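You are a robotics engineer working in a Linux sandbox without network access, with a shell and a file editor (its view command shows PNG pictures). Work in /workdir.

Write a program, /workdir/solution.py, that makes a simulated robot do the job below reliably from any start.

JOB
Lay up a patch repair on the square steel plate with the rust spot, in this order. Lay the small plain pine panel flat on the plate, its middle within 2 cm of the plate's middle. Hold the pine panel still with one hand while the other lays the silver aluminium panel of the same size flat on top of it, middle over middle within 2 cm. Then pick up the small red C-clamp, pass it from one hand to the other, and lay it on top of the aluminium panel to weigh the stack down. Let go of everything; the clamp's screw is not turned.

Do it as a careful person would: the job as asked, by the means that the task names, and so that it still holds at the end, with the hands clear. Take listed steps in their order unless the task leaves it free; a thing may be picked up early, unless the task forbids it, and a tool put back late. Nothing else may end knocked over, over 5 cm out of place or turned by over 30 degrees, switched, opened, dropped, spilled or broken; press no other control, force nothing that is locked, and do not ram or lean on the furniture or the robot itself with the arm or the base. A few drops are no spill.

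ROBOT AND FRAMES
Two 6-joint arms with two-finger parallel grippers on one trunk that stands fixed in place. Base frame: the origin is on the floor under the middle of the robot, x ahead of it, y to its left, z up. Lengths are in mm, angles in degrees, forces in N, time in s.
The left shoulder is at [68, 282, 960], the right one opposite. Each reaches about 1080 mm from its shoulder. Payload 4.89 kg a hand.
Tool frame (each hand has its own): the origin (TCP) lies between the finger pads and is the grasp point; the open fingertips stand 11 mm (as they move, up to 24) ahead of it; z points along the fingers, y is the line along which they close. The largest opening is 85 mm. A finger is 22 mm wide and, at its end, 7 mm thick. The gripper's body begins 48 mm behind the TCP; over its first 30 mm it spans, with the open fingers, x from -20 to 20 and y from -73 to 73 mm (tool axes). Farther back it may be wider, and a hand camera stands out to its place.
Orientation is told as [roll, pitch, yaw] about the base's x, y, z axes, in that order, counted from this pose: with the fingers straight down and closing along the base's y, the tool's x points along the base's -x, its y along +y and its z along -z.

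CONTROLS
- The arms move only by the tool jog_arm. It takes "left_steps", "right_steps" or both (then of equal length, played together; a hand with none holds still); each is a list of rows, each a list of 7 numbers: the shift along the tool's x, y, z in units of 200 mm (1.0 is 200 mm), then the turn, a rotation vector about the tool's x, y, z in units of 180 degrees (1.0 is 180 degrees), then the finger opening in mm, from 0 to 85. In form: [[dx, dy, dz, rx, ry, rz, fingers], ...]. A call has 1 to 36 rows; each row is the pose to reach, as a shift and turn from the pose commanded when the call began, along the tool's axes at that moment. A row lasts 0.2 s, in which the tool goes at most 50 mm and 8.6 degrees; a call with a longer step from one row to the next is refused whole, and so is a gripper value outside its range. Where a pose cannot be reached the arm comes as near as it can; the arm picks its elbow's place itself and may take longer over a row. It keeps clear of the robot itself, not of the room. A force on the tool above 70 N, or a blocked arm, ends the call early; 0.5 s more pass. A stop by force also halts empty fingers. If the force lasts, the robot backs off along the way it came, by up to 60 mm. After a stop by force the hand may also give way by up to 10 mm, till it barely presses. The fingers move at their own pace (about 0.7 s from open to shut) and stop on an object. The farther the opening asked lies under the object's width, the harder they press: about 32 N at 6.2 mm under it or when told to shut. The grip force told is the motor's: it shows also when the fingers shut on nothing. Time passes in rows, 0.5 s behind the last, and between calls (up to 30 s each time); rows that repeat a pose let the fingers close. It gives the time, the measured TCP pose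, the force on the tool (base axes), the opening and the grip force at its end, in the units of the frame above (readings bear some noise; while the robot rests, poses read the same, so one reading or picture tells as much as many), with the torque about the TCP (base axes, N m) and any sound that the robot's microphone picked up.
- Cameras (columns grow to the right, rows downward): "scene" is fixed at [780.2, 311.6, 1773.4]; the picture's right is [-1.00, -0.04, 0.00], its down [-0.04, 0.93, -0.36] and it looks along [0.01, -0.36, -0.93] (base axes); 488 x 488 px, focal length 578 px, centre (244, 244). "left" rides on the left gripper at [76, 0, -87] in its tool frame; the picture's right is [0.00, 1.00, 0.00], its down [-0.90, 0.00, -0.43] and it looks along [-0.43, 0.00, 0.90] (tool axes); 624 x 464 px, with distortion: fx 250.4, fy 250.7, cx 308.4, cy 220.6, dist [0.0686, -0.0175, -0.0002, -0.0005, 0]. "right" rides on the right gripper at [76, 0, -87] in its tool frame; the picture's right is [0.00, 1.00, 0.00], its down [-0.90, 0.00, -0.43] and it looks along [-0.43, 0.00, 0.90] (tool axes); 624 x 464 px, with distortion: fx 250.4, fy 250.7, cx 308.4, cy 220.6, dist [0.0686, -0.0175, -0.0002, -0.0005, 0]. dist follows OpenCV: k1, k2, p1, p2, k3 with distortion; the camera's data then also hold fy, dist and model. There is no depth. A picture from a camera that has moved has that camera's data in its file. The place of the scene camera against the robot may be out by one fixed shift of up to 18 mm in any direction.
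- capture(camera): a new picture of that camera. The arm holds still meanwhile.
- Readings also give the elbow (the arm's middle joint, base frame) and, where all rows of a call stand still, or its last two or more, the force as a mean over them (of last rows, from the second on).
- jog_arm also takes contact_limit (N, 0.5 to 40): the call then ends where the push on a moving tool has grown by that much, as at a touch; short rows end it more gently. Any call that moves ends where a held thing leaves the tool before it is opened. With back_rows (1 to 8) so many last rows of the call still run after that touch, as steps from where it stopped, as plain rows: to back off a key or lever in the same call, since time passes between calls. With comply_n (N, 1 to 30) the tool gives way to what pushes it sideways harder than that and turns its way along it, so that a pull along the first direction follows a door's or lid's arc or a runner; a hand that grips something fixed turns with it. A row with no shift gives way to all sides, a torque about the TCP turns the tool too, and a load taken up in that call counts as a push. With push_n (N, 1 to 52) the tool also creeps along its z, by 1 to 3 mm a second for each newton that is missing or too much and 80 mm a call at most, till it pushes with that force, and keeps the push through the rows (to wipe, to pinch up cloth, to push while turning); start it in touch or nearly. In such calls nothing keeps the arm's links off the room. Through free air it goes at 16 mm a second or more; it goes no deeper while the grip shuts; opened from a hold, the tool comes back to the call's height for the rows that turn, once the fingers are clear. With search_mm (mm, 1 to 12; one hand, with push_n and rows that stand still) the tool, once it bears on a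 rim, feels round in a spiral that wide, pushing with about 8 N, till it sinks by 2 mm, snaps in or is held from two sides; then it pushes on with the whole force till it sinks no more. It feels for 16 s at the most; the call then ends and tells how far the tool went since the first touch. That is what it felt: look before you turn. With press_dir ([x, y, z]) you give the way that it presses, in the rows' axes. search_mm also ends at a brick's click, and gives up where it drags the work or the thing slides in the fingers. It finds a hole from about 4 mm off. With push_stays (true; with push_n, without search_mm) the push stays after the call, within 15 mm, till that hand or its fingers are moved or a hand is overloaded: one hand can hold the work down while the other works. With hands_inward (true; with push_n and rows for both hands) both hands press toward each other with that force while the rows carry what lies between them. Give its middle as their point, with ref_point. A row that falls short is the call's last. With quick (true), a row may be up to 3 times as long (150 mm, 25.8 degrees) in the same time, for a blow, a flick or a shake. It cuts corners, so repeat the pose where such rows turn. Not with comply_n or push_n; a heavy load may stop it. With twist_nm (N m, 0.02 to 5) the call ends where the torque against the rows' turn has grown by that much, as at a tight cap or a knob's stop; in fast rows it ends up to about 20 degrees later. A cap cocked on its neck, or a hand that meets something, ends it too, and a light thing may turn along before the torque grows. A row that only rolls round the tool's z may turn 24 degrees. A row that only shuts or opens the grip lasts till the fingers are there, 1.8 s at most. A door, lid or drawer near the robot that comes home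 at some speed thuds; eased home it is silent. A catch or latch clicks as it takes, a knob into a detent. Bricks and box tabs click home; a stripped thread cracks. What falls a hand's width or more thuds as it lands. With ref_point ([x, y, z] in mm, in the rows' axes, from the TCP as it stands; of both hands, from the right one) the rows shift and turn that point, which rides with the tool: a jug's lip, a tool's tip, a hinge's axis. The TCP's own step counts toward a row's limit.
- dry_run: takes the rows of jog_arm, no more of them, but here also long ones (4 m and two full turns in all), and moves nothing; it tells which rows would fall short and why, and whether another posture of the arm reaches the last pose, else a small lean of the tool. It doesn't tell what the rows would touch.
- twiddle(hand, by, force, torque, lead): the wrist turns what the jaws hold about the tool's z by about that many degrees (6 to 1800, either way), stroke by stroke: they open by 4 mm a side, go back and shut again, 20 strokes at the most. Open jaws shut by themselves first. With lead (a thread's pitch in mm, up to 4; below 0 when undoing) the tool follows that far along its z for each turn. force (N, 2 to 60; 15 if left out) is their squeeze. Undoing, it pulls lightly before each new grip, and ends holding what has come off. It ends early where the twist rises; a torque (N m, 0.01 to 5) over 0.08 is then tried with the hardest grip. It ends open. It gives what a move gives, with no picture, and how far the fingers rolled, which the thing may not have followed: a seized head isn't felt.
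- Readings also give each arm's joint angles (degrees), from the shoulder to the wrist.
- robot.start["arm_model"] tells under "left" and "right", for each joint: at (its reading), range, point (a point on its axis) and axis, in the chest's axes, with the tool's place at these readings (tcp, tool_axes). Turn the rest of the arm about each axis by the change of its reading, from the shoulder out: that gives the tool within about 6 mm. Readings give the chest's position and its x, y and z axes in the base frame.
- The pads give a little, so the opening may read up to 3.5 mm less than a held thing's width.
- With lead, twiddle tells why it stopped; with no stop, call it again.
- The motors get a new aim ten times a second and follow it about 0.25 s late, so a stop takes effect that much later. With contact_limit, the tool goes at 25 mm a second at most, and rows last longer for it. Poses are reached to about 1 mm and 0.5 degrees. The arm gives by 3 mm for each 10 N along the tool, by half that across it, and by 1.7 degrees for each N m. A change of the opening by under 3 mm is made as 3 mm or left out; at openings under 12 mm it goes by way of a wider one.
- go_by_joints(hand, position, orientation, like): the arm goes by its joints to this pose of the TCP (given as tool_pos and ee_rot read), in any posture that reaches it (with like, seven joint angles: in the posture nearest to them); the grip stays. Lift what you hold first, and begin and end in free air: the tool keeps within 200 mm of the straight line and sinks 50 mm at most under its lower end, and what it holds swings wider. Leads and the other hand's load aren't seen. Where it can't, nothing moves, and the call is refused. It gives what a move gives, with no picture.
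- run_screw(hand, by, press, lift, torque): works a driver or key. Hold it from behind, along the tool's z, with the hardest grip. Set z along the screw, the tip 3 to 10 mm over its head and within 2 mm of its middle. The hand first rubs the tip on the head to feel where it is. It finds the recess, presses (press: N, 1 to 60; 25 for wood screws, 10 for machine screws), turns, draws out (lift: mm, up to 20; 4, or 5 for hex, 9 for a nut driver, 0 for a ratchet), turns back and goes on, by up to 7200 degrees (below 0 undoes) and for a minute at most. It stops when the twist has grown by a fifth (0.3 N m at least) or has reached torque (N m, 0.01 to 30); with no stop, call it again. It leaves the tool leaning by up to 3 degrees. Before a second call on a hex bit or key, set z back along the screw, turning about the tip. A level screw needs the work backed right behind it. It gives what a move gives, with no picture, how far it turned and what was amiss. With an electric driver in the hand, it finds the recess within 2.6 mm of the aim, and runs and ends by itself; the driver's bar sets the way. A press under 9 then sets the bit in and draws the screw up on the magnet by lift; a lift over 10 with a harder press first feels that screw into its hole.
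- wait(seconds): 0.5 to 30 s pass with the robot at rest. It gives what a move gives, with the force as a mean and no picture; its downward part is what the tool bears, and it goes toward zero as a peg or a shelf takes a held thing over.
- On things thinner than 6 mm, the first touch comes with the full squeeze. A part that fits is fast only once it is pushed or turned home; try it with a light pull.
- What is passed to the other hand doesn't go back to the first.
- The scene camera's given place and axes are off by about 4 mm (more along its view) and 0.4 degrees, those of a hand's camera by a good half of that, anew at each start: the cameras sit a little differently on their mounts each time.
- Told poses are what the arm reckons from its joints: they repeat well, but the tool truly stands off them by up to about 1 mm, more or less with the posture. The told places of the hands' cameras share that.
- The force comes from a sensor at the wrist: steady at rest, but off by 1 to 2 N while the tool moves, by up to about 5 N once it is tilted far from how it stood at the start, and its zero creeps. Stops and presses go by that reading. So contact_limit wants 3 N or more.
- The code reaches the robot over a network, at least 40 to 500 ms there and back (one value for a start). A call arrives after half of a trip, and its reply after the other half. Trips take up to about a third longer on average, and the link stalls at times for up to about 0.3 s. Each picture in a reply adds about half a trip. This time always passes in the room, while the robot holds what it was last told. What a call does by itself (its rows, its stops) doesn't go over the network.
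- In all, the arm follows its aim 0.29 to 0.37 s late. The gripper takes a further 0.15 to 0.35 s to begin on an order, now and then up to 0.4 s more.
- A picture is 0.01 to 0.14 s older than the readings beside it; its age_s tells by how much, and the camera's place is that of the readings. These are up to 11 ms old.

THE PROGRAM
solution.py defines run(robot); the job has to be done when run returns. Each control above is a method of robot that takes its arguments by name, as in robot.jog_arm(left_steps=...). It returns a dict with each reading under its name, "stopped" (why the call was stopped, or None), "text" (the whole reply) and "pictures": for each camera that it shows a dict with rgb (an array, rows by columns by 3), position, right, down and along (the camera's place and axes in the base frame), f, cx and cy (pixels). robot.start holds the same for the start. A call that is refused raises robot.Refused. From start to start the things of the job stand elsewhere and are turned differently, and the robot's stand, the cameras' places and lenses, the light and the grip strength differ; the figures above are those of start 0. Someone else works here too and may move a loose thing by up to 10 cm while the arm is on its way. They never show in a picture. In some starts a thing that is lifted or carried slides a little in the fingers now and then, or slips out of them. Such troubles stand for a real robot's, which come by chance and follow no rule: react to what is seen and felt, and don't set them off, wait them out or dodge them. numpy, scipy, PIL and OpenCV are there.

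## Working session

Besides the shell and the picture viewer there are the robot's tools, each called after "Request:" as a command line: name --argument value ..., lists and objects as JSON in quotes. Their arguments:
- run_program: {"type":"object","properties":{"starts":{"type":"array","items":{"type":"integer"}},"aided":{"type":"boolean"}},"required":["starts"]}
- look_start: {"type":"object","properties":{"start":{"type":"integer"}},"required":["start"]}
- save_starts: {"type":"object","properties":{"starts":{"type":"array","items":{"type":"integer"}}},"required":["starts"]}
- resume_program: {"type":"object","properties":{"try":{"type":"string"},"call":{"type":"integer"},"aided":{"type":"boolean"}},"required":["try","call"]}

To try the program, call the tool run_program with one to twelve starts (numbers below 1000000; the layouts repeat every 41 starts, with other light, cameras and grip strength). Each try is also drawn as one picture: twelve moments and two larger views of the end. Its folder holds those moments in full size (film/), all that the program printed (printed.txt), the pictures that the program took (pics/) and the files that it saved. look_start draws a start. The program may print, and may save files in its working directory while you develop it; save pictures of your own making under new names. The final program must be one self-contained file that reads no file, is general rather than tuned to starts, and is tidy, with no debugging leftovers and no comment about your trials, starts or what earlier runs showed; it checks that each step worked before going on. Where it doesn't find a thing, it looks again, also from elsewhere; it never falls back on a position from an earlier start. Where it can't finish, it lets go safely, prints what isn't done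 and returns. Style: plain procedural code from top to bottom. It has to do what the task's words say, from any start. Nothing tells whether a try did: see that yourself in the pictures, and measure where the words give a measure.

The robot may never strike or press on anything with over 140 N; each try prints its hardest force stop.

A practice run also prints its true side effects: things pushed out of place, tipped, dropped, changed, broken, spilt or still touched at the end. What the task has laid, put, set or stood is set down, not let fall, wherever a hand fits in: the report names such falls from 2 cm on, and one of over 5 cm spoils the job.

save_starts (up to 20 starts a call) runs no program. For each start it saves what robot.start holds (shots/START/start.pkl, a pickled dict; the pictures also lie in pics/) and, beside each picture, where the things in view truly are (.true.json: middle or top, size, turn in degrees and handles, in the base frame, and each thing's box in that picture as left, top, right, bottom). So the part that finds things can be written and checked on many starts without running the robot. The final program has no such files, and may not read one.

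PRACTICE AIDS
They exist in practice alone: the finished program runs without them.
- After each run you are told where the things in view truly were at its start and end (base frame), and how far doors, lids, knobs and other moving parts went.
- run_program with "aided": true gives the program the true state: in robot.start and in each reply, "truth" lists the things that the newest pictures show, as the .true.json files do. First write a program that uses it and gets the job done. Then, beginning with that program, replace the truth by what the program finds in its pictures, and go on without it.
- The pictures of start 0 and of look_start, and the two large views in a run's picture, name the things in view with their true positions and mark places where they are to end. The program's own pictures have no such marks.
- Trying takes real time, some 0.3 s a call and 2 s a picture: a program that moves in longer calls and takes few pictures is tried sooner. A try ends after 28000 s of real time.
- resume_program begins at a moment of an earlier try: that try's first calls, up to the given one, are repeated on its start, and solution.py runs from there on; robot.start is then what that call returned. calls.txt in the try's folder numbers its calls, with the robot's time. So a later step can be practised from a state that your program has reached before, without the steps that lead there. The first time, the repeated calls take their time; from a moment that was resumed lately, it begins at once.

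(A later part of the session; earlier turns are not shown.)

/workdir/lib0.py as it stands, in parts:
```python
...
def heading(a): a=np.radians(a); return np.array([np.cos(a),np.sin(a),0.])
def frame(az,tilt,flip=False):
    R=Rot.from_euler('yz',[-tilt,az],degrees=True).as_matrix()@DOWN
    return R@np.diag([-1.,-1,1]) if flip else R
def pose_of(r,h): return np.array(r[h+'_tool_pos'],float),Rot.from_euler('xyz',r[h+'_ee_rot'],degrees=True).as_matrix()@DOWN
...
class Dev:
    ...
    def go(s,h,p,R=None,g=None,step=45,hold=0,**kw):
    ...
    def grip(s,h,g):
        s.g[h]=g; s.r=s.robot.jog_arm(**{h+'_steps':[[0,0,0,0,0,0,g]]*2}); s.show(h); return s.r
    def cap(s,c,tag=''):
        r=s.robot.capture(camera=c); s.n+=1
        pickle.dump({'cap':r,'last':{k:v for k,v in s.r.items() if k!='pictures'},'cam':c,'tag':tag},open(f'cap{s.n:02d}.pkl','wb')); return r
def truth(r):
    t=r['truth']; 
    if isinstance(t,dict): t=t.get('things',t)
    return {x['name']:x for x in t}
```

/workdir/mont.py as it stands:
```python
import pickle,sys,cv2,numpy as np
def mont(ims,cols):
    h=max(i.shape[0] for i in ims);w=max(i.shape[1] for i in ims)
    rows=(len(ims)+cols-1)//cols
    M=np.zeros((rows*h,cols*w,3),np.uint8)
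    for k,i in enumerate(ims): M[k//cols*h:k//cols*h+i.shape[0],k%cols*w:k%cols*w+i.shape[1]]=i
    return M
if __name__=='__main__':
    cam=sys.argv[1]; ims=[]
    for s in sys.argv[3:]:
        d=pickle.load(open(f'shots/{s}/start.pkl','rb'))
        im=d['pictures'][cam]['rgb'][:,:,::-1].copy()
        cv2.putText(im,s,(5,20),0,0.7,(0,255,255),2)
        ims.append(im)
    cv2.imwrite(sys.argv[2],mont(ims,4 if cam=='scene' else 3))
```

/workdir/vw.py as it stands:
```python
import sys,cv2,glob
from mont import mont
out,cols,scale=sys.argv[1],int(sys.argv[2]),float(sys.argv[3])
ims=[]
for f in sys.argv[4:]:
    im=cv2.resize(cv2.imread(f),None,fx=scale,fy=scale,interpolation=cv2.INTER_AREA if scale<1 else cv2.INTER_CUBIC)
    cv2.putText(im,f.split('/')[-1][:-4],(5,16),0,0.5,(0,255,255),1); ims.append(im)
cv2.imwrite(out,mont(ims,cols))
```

View /workdir/view/a.png

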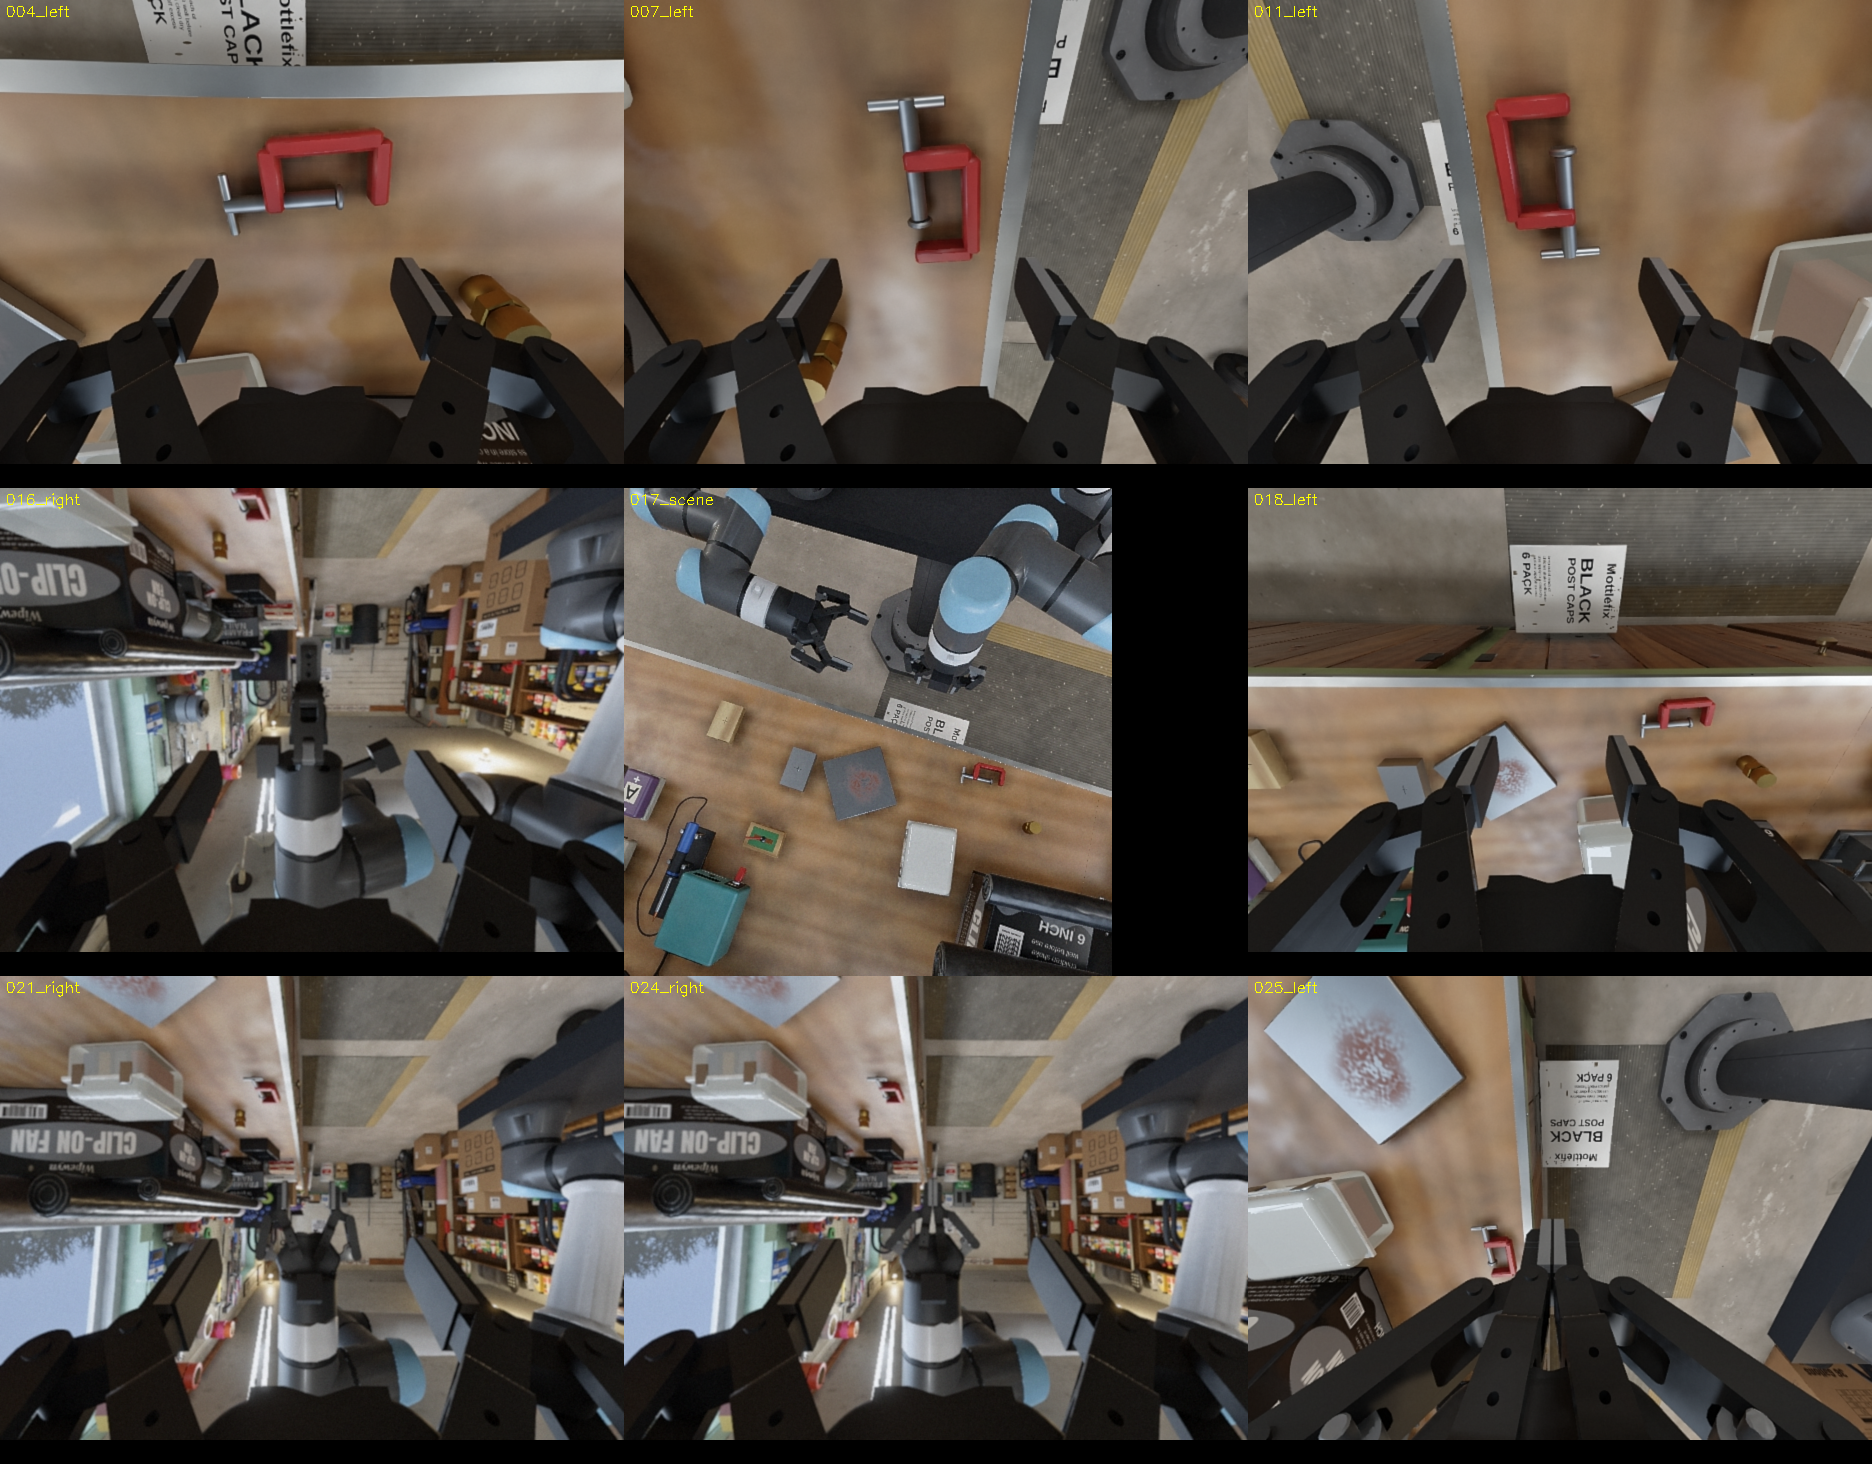

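```bash
cd /workdir; cat > geo.py <<'E'
import numpy as np,cv2,pickle
from lib0 import *
def project(pic,P):
    P=np.asarray(P,float); d=P-pic['position']
    z=d@pic['along']; x=d@pic['right']/z; y=d@pic['down']/z
    if 'dist' in pic:
        k1,k2,p1,p2,k3=pic['dist']; r2=x*x+y*y; g=1+r2*(k1+r2*(k2+r2*k3))
        x,y=x*g+2*p1*x*y+p2*(r2+2*x*x),y*g+p1*(r2+2*y*y)+2*p2*x*y
    return np.stack([pic['cx']+pic['f']*x,pic['cy']+pic.get('fy',pic['f'])*y],-1)
def rect(pic,o,ex,ey,hx,hy,s,grid=10,gamma=1):
    u=np.arange(-hx*s,hx*s)/s; v=np.arange(-hy*s,hy*s)/s
    P=np.array(o)+u[None,:,None]*np.array(ex)-v[:,None,None]*np.array(ey)
    uv=project(pic,P).astype(np.float32)-0.5
    im=cv2.remap(pic['rgb'][:,:,::-1],uv[...,0],uv[...,1],cv2.INTER_CUBIC)
    im=(255*(im/255.)**gamma).astype(np.uint8)
    if grid:
        g=im.copy()
        for a in range(-(hx//grid)*grid,hx,grid): cv2.line(g,(int((a+hx)*s),0),(int((a+hx)*s),9999),(0,255,0) if a else (255,0,0),1)
        for a in range(-(hy//grid)*grid,hy,grid): cv2.line(g,(0,int((a+hy)*s)),(9999,int((a+hy)*s)),(0,255,0) if a else (255,0,0),1)
        im=cv2.addWeighted(im,0.7,g,0.3,0)
    return im
def load(run,n):
    d=pickle.load(open(f'{run}/cap{n:02d}.pkl','rb')); return d['cap']['pictures'][d['cam']],d['last'],d
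E
python3 - <<'E'
from geo import *
from mont import mont
run='runs/004_start2'
ims=[]
for n in [2,3,4]:
    pic,last,_=load(run,n)
    ims.append(rect(pic,[744,254,818],heading(4),heading(94),40,60,7))
cv2.imwrite('view/a.png',mont(ims,3))
ims=[]
pic,last,_=load(run,5); p,R=pose_of(last,'left')
ims.append(rect(pic,p-R[:,2]*110,R[:,0],-R[:,2],110,150,3,20,0.6))
for n in [8,9,11]:
    pic,last,_=load(run,n); p,R=pose_of(last,'left')
    ims.append(rect(pic,p-R[:,2]*100,R[:,1],-R[:,2],100,140,3,20,0.6))
cv2.imwrite('view/b.png',mont(ims[:3],3))
E
```

```text
(no output)
```

View /workdir/view/a.png

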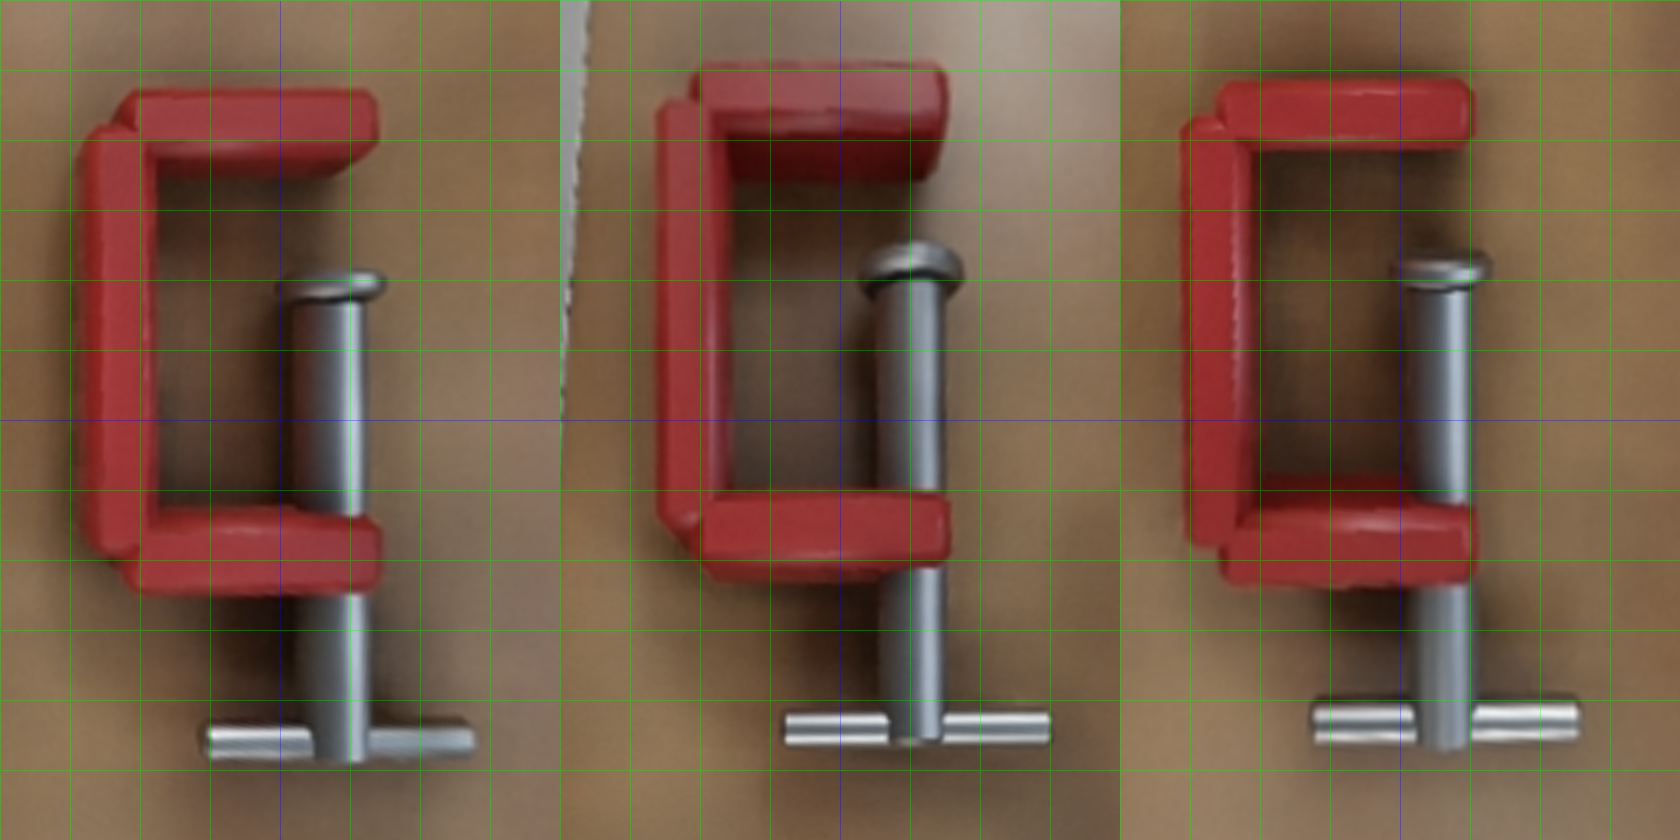

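View /workdir/view/b.png

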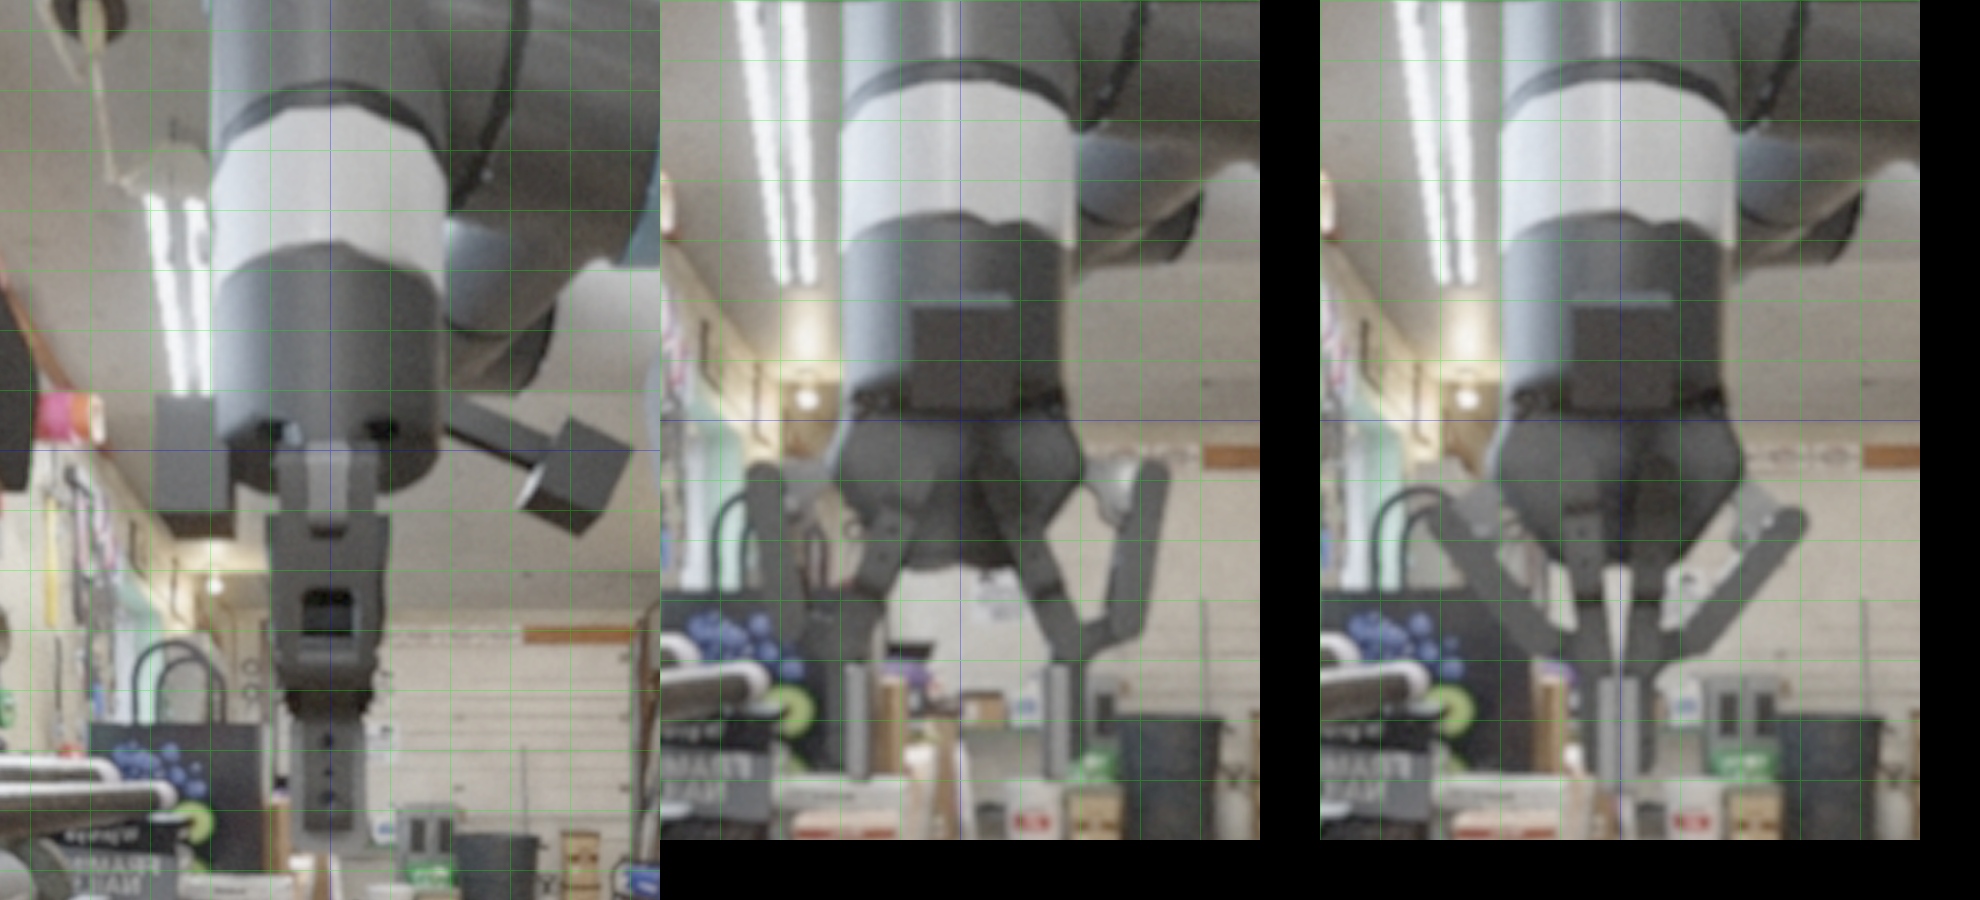

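```bash
cd /workdir
cat > exp2.py <<'E'
def tip(w): return 11+np.sqrt(57.5**2-(37-(85-w)/2)**2)-44
def grasp(c,az,tilt,at,w,zb,clear=2.):
    R=frame(az,tilt); F=np.array([c[0],c[1],zb+clear+11*abs(np.sin(np.radians(tilt)))])+at*heading(az)
    return F-tip(w)*R[:,2],R
def run(robot):
    d=Dev(robot); T=truth(robot.start)
    U=UP
    # finger length by touch
    for w,tilt in [(85,0),(56,0),(40,0),(56,45)]:
        p,R=grasp([770,-250],0,tilt,0,w,810,0)
        d.go('right',p+12*U,R,g=w,hold=3)
        r=d.go('right',p-8*U,R,step=2,contact_limit=4); print('touch',w,tilt,r['right_tool_pos'][2]-p[2],r['text'][:300])
        d.go('right',p+40*U,R)
    pl=np.array(T['hitch plate']['centre']); pi=np.array(T['pine cleat']['centre']); al=np.array(T['aluminium spacer']['centre'])
    # pine
    p,R=grasp(pi,0,20,2,56,810); d.go('right',p+80*U,R,g=72); d.cap('right'); d.go('right',p,R,step=20); d.grip('right',0); d.cap('right')
    d.go('right',p+50*U,R,step=15,hold=2); d.cap('right')
    p,R=grasp(pl,60,20,2,56,822); d.go('right',p+40*U,R,step=30); d.cap('right');d.go('right',p+6*U,R,step=15); r=d.go('right',p-6*U,R,step=2,contact_limit=4); print(r['text'][:400])
    d.grip('right',72); d.go('right',p+80*U,R); 
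    p,R=grasp(al,0,30,3,56,810); d.go('right',p+80*U,R,g=72)
    # holder from azimuth -120 (opposite end)
    ph,Rh=grasp(pl,-120,45,-45+13-7.8,56,822)
    d.go('left',ph+130*U,Rh,g=72); d.cap('left'); d.go('left',ph+30*U,Rh); d.cap('left'); d.go('left',ph,Rh,step=5,contact_limit=8); d.grip('left',0); d.cap('left')
    d.go('right',p,R,step=20); d.grip('right',0); d.cap('right')
    d.go('right',p+70*U,R,step=15,hold=2); d.cap('right')
    p,R=grasp(pl-13*heading(60),60,30,3,56,842); d.go('right',p+40*U,R,step=30); d.cap('right'); d.cap('left');d.go('right',p+6*U,R,step=15); r=d.go('right',p-6*U,R,step=2,contact_limit=4); print(r['text'][:400])
    d.cap('right'); d.cap('left'); d.cap('scene')
    d.grip('right',72); d.go('right',p+80*U-40*heading(60),R); d.cap('right')
    d.grip('left',72); d.go('left',ph-60*Rh[:,2],Rh); r=d.cap('scene'); print(r['truth'])
E
cat lib0.py exp2.py > solution.py
```

```text
(no output)
```

Request:
run_program --starts '[7]' --aided true

```text
start 7: the program ran to its end; ended at 92 s after 52 calls; force stops 1, the hardest at 70 N; side effects: screw assortment box x1 is still touched; picture: runs/005_start7/film.png
truly, at the start (base frame, mm): pine cleat middle [766.0, -169.0, 820.0], turned 0.0 degrees; hitch plate middle [787.0, 29.0, 816.0], turned 110.0 degrees; aluminium spacer middle [826.0, -387.0, 820.0], turned 0.0 degrees; C-clamp middle [806.0, 264.0, 818.0], turned 0.0 degrees; pipe coupling middle [825.0, 430.0, 832.0], turned -107.0 degrees; screw assortment box middle [955.0, 224.0, 855.0], turned 8.0 degrees
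truly, at the end (base frame, mm): pine cleat middle [741.0, -243.0, 820.0], turned 3.0 degrees; hitch plate middle [787.0, 29.0, 816.0], turned 110.0 degrees; aluminium spacer middle [781.0, 17.0, 832.0], turned 58.0 degrees; C-clamp middle [806.0, 264.0, 818.0], turned 0.0 degrees; screw assortment box middle [982.0, 241.0, 855.0], turned 2.0 degrees; terminal board middle [1030.0, -120.0, 824.0], turned -90.0 degrees; pipe coupling middle [825.0, 430.0, 832.0], turned -107.0 degrees; soldering station switch middle [1110.0, -134.0, 853.0], turned to -0.0 degrees (shut 0.0, open 50.0); box middle [1140.0, 420.0, 905.0], turned -90.0 degrees; soldering iron middle [1145.0, -266.0, 860.0], turned -90.0 degrees
truly, parts that move: soldering station switch turns from 0 (shut) to 50 (open) degrees: -0 at the start, -0 to -0 on the way, -0 at the end
 [814.3, 75.0, 890.7]
left_ee_rot: [0.1, -45.2, -119.9]
left_force: [-1.7, -0.3, 1.0]
left_wrist_torque: [0.17, -0.25, 0.14]
left_finger_gap: 0.0
left_grasp_force: 17.5
left_joint angles: [4.2, 61.3, 0.0, 38.0, 75.8, 50.2, -124.3]
left_elbow: [430.9, 385.8, 1163.9]
right_tool_pos: [777.0, 11.9, 860.3]
right_ee_rot: [0.1, -30.2, 59.8]
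right_force: [0.3, 0.1, -2.9]
right_wrist_
t=84.9 right want None [777.1, 11.9, 860.8] [0.1, -30.2, 59.8] F [0.8, 0.1, -0.4] gap 72.8 0.1 q [15.9, 46.1, 0.0, 78.6, 147.4, 69.5, -39.8]  
t=86.5 right want [757.  -22.9 946.7] [757.4, -23.4, 946.6] [0.2, -30.2, 60.0] F [0.5, -0.2, -0.7] gap 72.8 0.1 q [13.5, 35.9, 0.0, 82.4, 139.9, 68.5, -42.4]  
t=89.4 left want None [814.2, 74.8, 890.8] [0.1, -45.2, -119.9] F [-1.9, -0.7, 1.0] gap 71.9 0.0 q [4.2, 61.3, 0.0, 37.9, 75.8, 50.2, -124.3]  
t=90.7 left want [835.2 112.4 888.3] [835.2, 112.7, 889.0] [0.2, -45.1, -120.3] F [-4.0, -1.4, 1.8] gap 71.9 0.1 q [1.7, 64.9, 0.0, 30.6, 70.1, 51.4, -127.6]  
[{'name': 'pine cleat', 'centre': [741.0, -243.0, 820.0], 'size': [90.0, 56.0, 20.0], 'yaw': 3.0, 'tilt': 0, 'foot_top_z': [810.0, 830.0]}, {'name': 'hitch plate', 'centre': [787.0, 29.0, 816.0], 'size': [140.0, 140.0, 12.0], 'yaw': 110.0, 'tilt': 0, 'foot_top_z': [810.0, 822.0]}, {'name': 'aluminium spacer', 'centre': [781.0, 17.0, 832.0], 'size': [90.0, 56.0, 20.0], 'yaw': 58.0, 'tilt': 0, 'foot_top_z': [822.0, 842.0]}, {'name': 'C-clamp', 'centre': [806.0, 264.0, 818.0], 'size': [56.0, 95.0, 16.0], 'yaw': 0.0, 'tilt': 0, 'foot_top_z': [810.0, 826.0]}, {'name': 'screw assortment box', 'centre': [982.0, 241.0, 855.0], 'size': [130.0, 103.0, 90.0], 'yaw': 2.0, 'tilt': 0, 'foot_top_z': [810.0, 900.0]}, {'name': 'terminal board', 'centre': [1030.0, -120.0, 824.0], 'size': [80.0, 56.0, 28.0], 'yaw': -90.0, 'tilt': 0, 'foot_top_z': [810.0, 838.0]}, {'name': 'pipe coupling', 'centre': [825.0, 430.0, 832.0], 'size': [44.0, 26.0, 30.0], 'yaw': -107.0, 'tilt': 90, 'foot_top_z': [810.0, 854.0]}, {'name': 'soldering station switch', 'centre': [1110.0, -134.0, 853.0], 'handles': [[1102.0, -134.0, 850.0]], 'moves': 'turns', 'axis': [0.0, 1.0, 0.0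], 'pivot': [1124.0, -134.0, 860.0], 'now': -0.0, 'shut_open': [0.0, 50.0]}, {'name': 'box', 'centre': [1140.0, 420.0, 905.0], 'size': [170.0, 380.0, 190.0], 'yaw': -90.0, 'tilt': 0, 'foot_top_z': [810.0, 1000.0]}, {'name': 'soldering iron', 'centre': [1145.0, -266.0, 860.0], 'size': [27.0, 205.0, 27.0], 'yaw': -90.0, 'tilt': 0, 'foot_top_z': [847.0, 874.0]}]
```

```bash
cd /workdir; grep -E '^t=|^touch' runs/005_start7/printed.txt | cut -c1-330 | sed 's/ q \[[^]]*\]//'
```

```text
t=3.0 right want [ 770. -250.  833.] [769.7, -250.5, 833.0] [0.1, 0.0, 0.1] F [-0.9, -0.3, -0.1] gap 85.3 0.1  
t=5.6 right want [ 770. -250.  813.] [770.1, -249.9, 820.8] [0.0, 0.0, 0.1] F [-0.3, 0.0, 1.1] gap 85.3 0.5 STOP stopped in row 8 (right hand): the force on the tool changed by as much as was asked; the commanded pose now lies on the row's line, as far along as the tool got
touch 85 0 -0.21420225336362364 t: 5.6
t=6.9 right want [ 770. -250.  861.] [770.6, -250.4, 860.8] [0.1, -0.1, 0.1] F [-0.3, -0.2, -0.4] gap 85.3 0.0  
t=8.7 right want [ 770.  -250.   841.9] [769.3, -250.0, 841.5] [0.1, 0.0, -0.4] F [-0.5, 0.0, 0.6] gap 56.3 0.1  
t=11.4 right want [ 770.  -250.   821.9] [769.7, -250.1, 829.7] [-0.4, -0.2, 0.1] F [-0.3, -0.1, 1.3] gap 56.3 0.2 STOP stopped in row 9 (right hand): the force on the tool changed by as much as was asked; the commanded pose now lies on the row's line, as far along as the tool got
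touch 56 0 -0.21502622129173687 t: 11.4
t=12.7 right want [ 770.  -250.   869.9] [770.7, -249.8, 869.7] [0.1, 0.0, 0.1] F [-0.5, -0.4, -0.6] gap 56.3 0.0  
t=14.5 right want [ 770.  -250.   844.6] [769.9, -250.2, 845.0] [-0.1, 0.4, 0.1] F [-0.4, 0.0, 0.3] gap 40.3 0.1  
t=17.2 right want [ 770.  -250.   824.6] [770.1, -250.0, 832.4] [0.1, 0.0, -0.4] F [-0.4, 0.1, 1.0] gap 40.3 0.1 STOP stopped in row 9 (right hand): the force on the tool changed by as much as was asked; the commanded pose now lies on the row's line, as far along as the tool got
touch 40 0 -0.24171097297426059 t: 17.2
t=18.5 right want [ 770.  -250.   872.6] [770.0, -249.7, 872.4] [0.1, 0.0, 0.1] F [-0.2, 0.1, -0.4] gap 40.3 0.2  
t=21.4 right want [ 755.9 -250.   843.9] [755.5, -250.5, 844.1] [-0.5, -45.1, 0.6] F [0.3, 0.8, -0.6] gap 56.3 0.1  
t=24.2 right want [ 755.9 -250.   823.9] [756.1, -249.9, 831.5] [0.1, -44.9, -0.3] F [0.3, 0.5, 0.4] gap 56.3 0.4 STOP stopped in row 10 (right hand): the force on the tool changed by as much as was asked; the commanded pose now lies on the row's line, as far along as the tool got
touch 56 45 -0.3602246816353727 t: 24.2
t=25.4 right want [ 755.9 -250.   871.9] [755.4, -250.6, 870.8] [0.2, -45.0, 0.0] F [0.2, 1.0, -1.4] gap 56.3 0.1  
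t=27.3 right want [ 761.2 -169.   914.5] [761.4, -168.1, 915.4] [-0.2, -20.1, 0.0] F [-0.3, 0.4, -0.8] gap 72.5 0.0  
t=30.0 right want [ 761.2 -169.   834.5] [761.7, -169.2, 839.6] [-0.8, -20.5, 0.1] F [-0.8, 0.7, 10.0] gap 73.9 3.6  
t=32.6 right want None [761.2, -170.4, 836.1] [0.1, -19.7, -0.3] F [-0.9, -1.6, 4.0] gap 0.0 16.5  
t=35.5 right want [ 761.2 -169.   884.5] [760.8, -167.3, 882.5] [0.3, -20.1, 0.2] F [-0.4, 0.5, -0.8] gap 0.0 16.2  
t=38.9 right want [784.6  24.8 886.5] [784.9, 24.5, 886.3] [-0.4, -19.9, 60.0] F [0.6, -0.1, -0.7] gap 0.0 16.3  
t=41.2 right want [784.6  24.8 852.5] [784.7, 24.3, 852.5] [0.1, -20.2, 59.8] F [0.5, -0.1, 0.3] gap 0.0 16.2  
t=43.1 right want [784.6  24.8 840.5] [784.7, 25.2, 847.9] [0.4, -19.8, 60.2] F [0.4, 0.0, 0.6] gap 0.0 15.9 STOP stopped in row 5 (right hand): the force on the tool changed by as much as was asked; the commanded pose now lies on the row's line, as far along as the tool got
t=45.4 right want None [784.7, 25.2, 848.0] [0.3, -19.9, 60.2] F [0.3, -0.3, -0.4] gap 72.5 0.1  
t=46.8 right want [784.6  24.8 926.5] [784.1, 25.0, 926.1] [-0.4, -19.9, 59.9] F [0.0, -0.1, -0.9] gap 72.5 0.1  
t=50.7 right want [ 819.  -387.   914.7] [820.1, -385.7, 913.8] [0.1, -30.1, 0.1] F [-0.1, 1.2, -0.9] gap 72.5 0.0  
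t=55.1 left want [813.9  75.7 975.9] [813.5, 75.1, 975.9] [0.0, -44.8, -119.9] F [-1.7, -0.8, 1.1] gap 72.5 0.1  
t=57.5 left want [813.9  75.7 875.9] [813.8, 75.6, 894.1] [0.2, -44.9, -120.2] F [-4.4, -1.0, 5.3] gap 72.5 0.1 STOP stopped in row 3 (left hand): the force on the tool passed its limit at 70 N (the readings are from after the stop); the commanded pose is now the measured one
t=59.8 left want [813.9  75.7 845.9] [815.0, 75.5, 891.9] [0.4, -44.0, -120.2] F [-1.0, -0.1, 1.2] gap 72.5 0.2 STOP stopped in row 4 (left hand): the force on the tool changed by as much as was asked; the commanded pose now lies on the row's line, as far along as the tool got
t=62.2 left want None [814.1, 75.3, 890.8] [0.1, -45.2, -119.9] F [-1.6, -0.3, 0.8] gap 0.0 17.3  
t=65.5 right want [ 819.  -387.   834.7] [819.5, -388.2, 834.8] [0.1, -30.1, 0.1] F [0.4, 0.9, -0.6] gap 72.5 0.1  
t=68.2 right want None [819.3, -388.1, 834.9] [0.2, -30.1, 0.1] F [-0.4, 0.4, -0.5] gap 56.0 20.7  
t=71.3 right want [ 819.  -387.   904.7] [818.8, -386.3, 904.9] [0.0, -29.5, -0.3] F [0.2, 0.4, -3.6] gap 56.0 21.1  
t=75.8 right want [777.   11.7 906.7] [775.6, 10.8, 904.8] [-0.3, -29.9, 60.4] F [0.3, -2.2, -2.8] gap 56.0 20.5  
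t=78.7 right want [777.   11.7 872.7] [777.3, 12.0, 872.9] [-0.3, -29.9, 60.0] F [0.2, 0.1, -3.2] gap 56.0 20.4  
t=81.2 right want [777.   11.7 860.7] [777.0, 11.9, 860.3] [0.1, -30.2, 59.8] F [0.3, 0.1, -2.9] gap 56.0 20.4  
t=84.9 right want None [777.1, 11.9, 860.8] [0.1, -30.2, 59.8] F [0.8, 0.1, -0.4] gap 72.8 0.1  
t=86.5 right want [757.  -22.9 946.7] [757.4, -23.4, 946.6] [0.2, -30.2, 60.0] F [0.5, -0.2, -0.7] gap 72.8 0.1  
t=89.4 left want None [814.2, 74.8, 890.8] [0.1, -45.2, -119.9] F [-1.9, -0.7, 1.0] gap 71.9 0.0  
t=90.7 left want [835.2 112.4 888.3] [835.2, 112.7, 889.0] [0.2, -45.1, -120.3] F [-4.0, -1.4, 1.8] gap 71.9 0.1  
```

View /workdir/runs/005_start7/film.png

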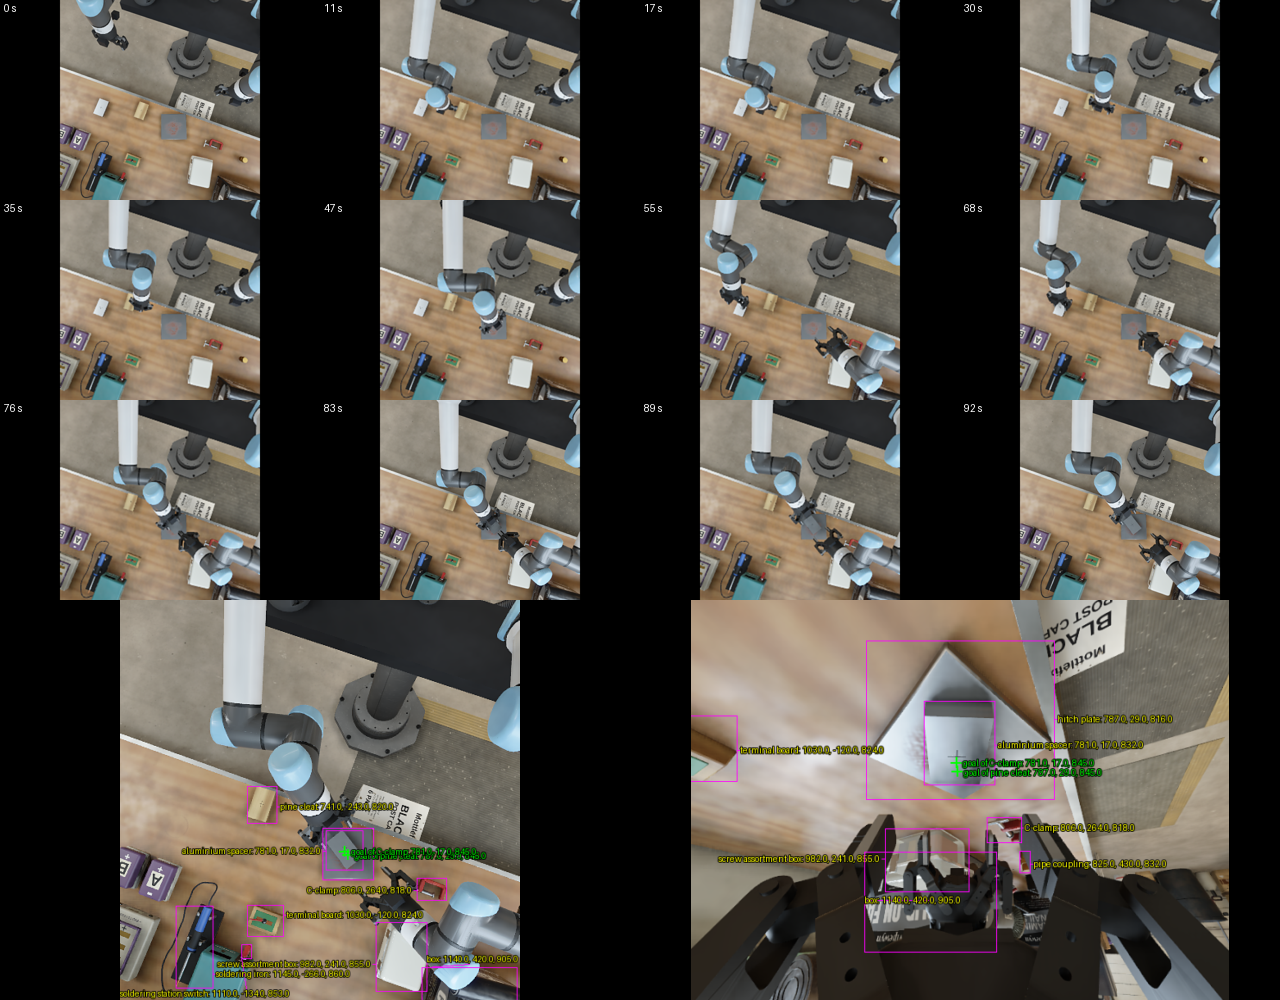

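```bash
cd /workdir/runs/005_start7/pics; ls *.png | tr '\n' ' '; python3 ../../../vw.py ../../../view/a.png 3 0.8 $(ls *_right.png | sed -n '2p;3p;6p;7p;8p;10p')
```

```text
000_left.png 000_right.png 000_scene.png 018_right.png 022_right.png 025_right.png 027_right.png 037_left.png 039_left.png 043_left.png 047_right.png 049_right.png 052_right.png 053_left.png 057_right.png 058_left.png 059_scene.png 062_right.png 066_scene.png 
```

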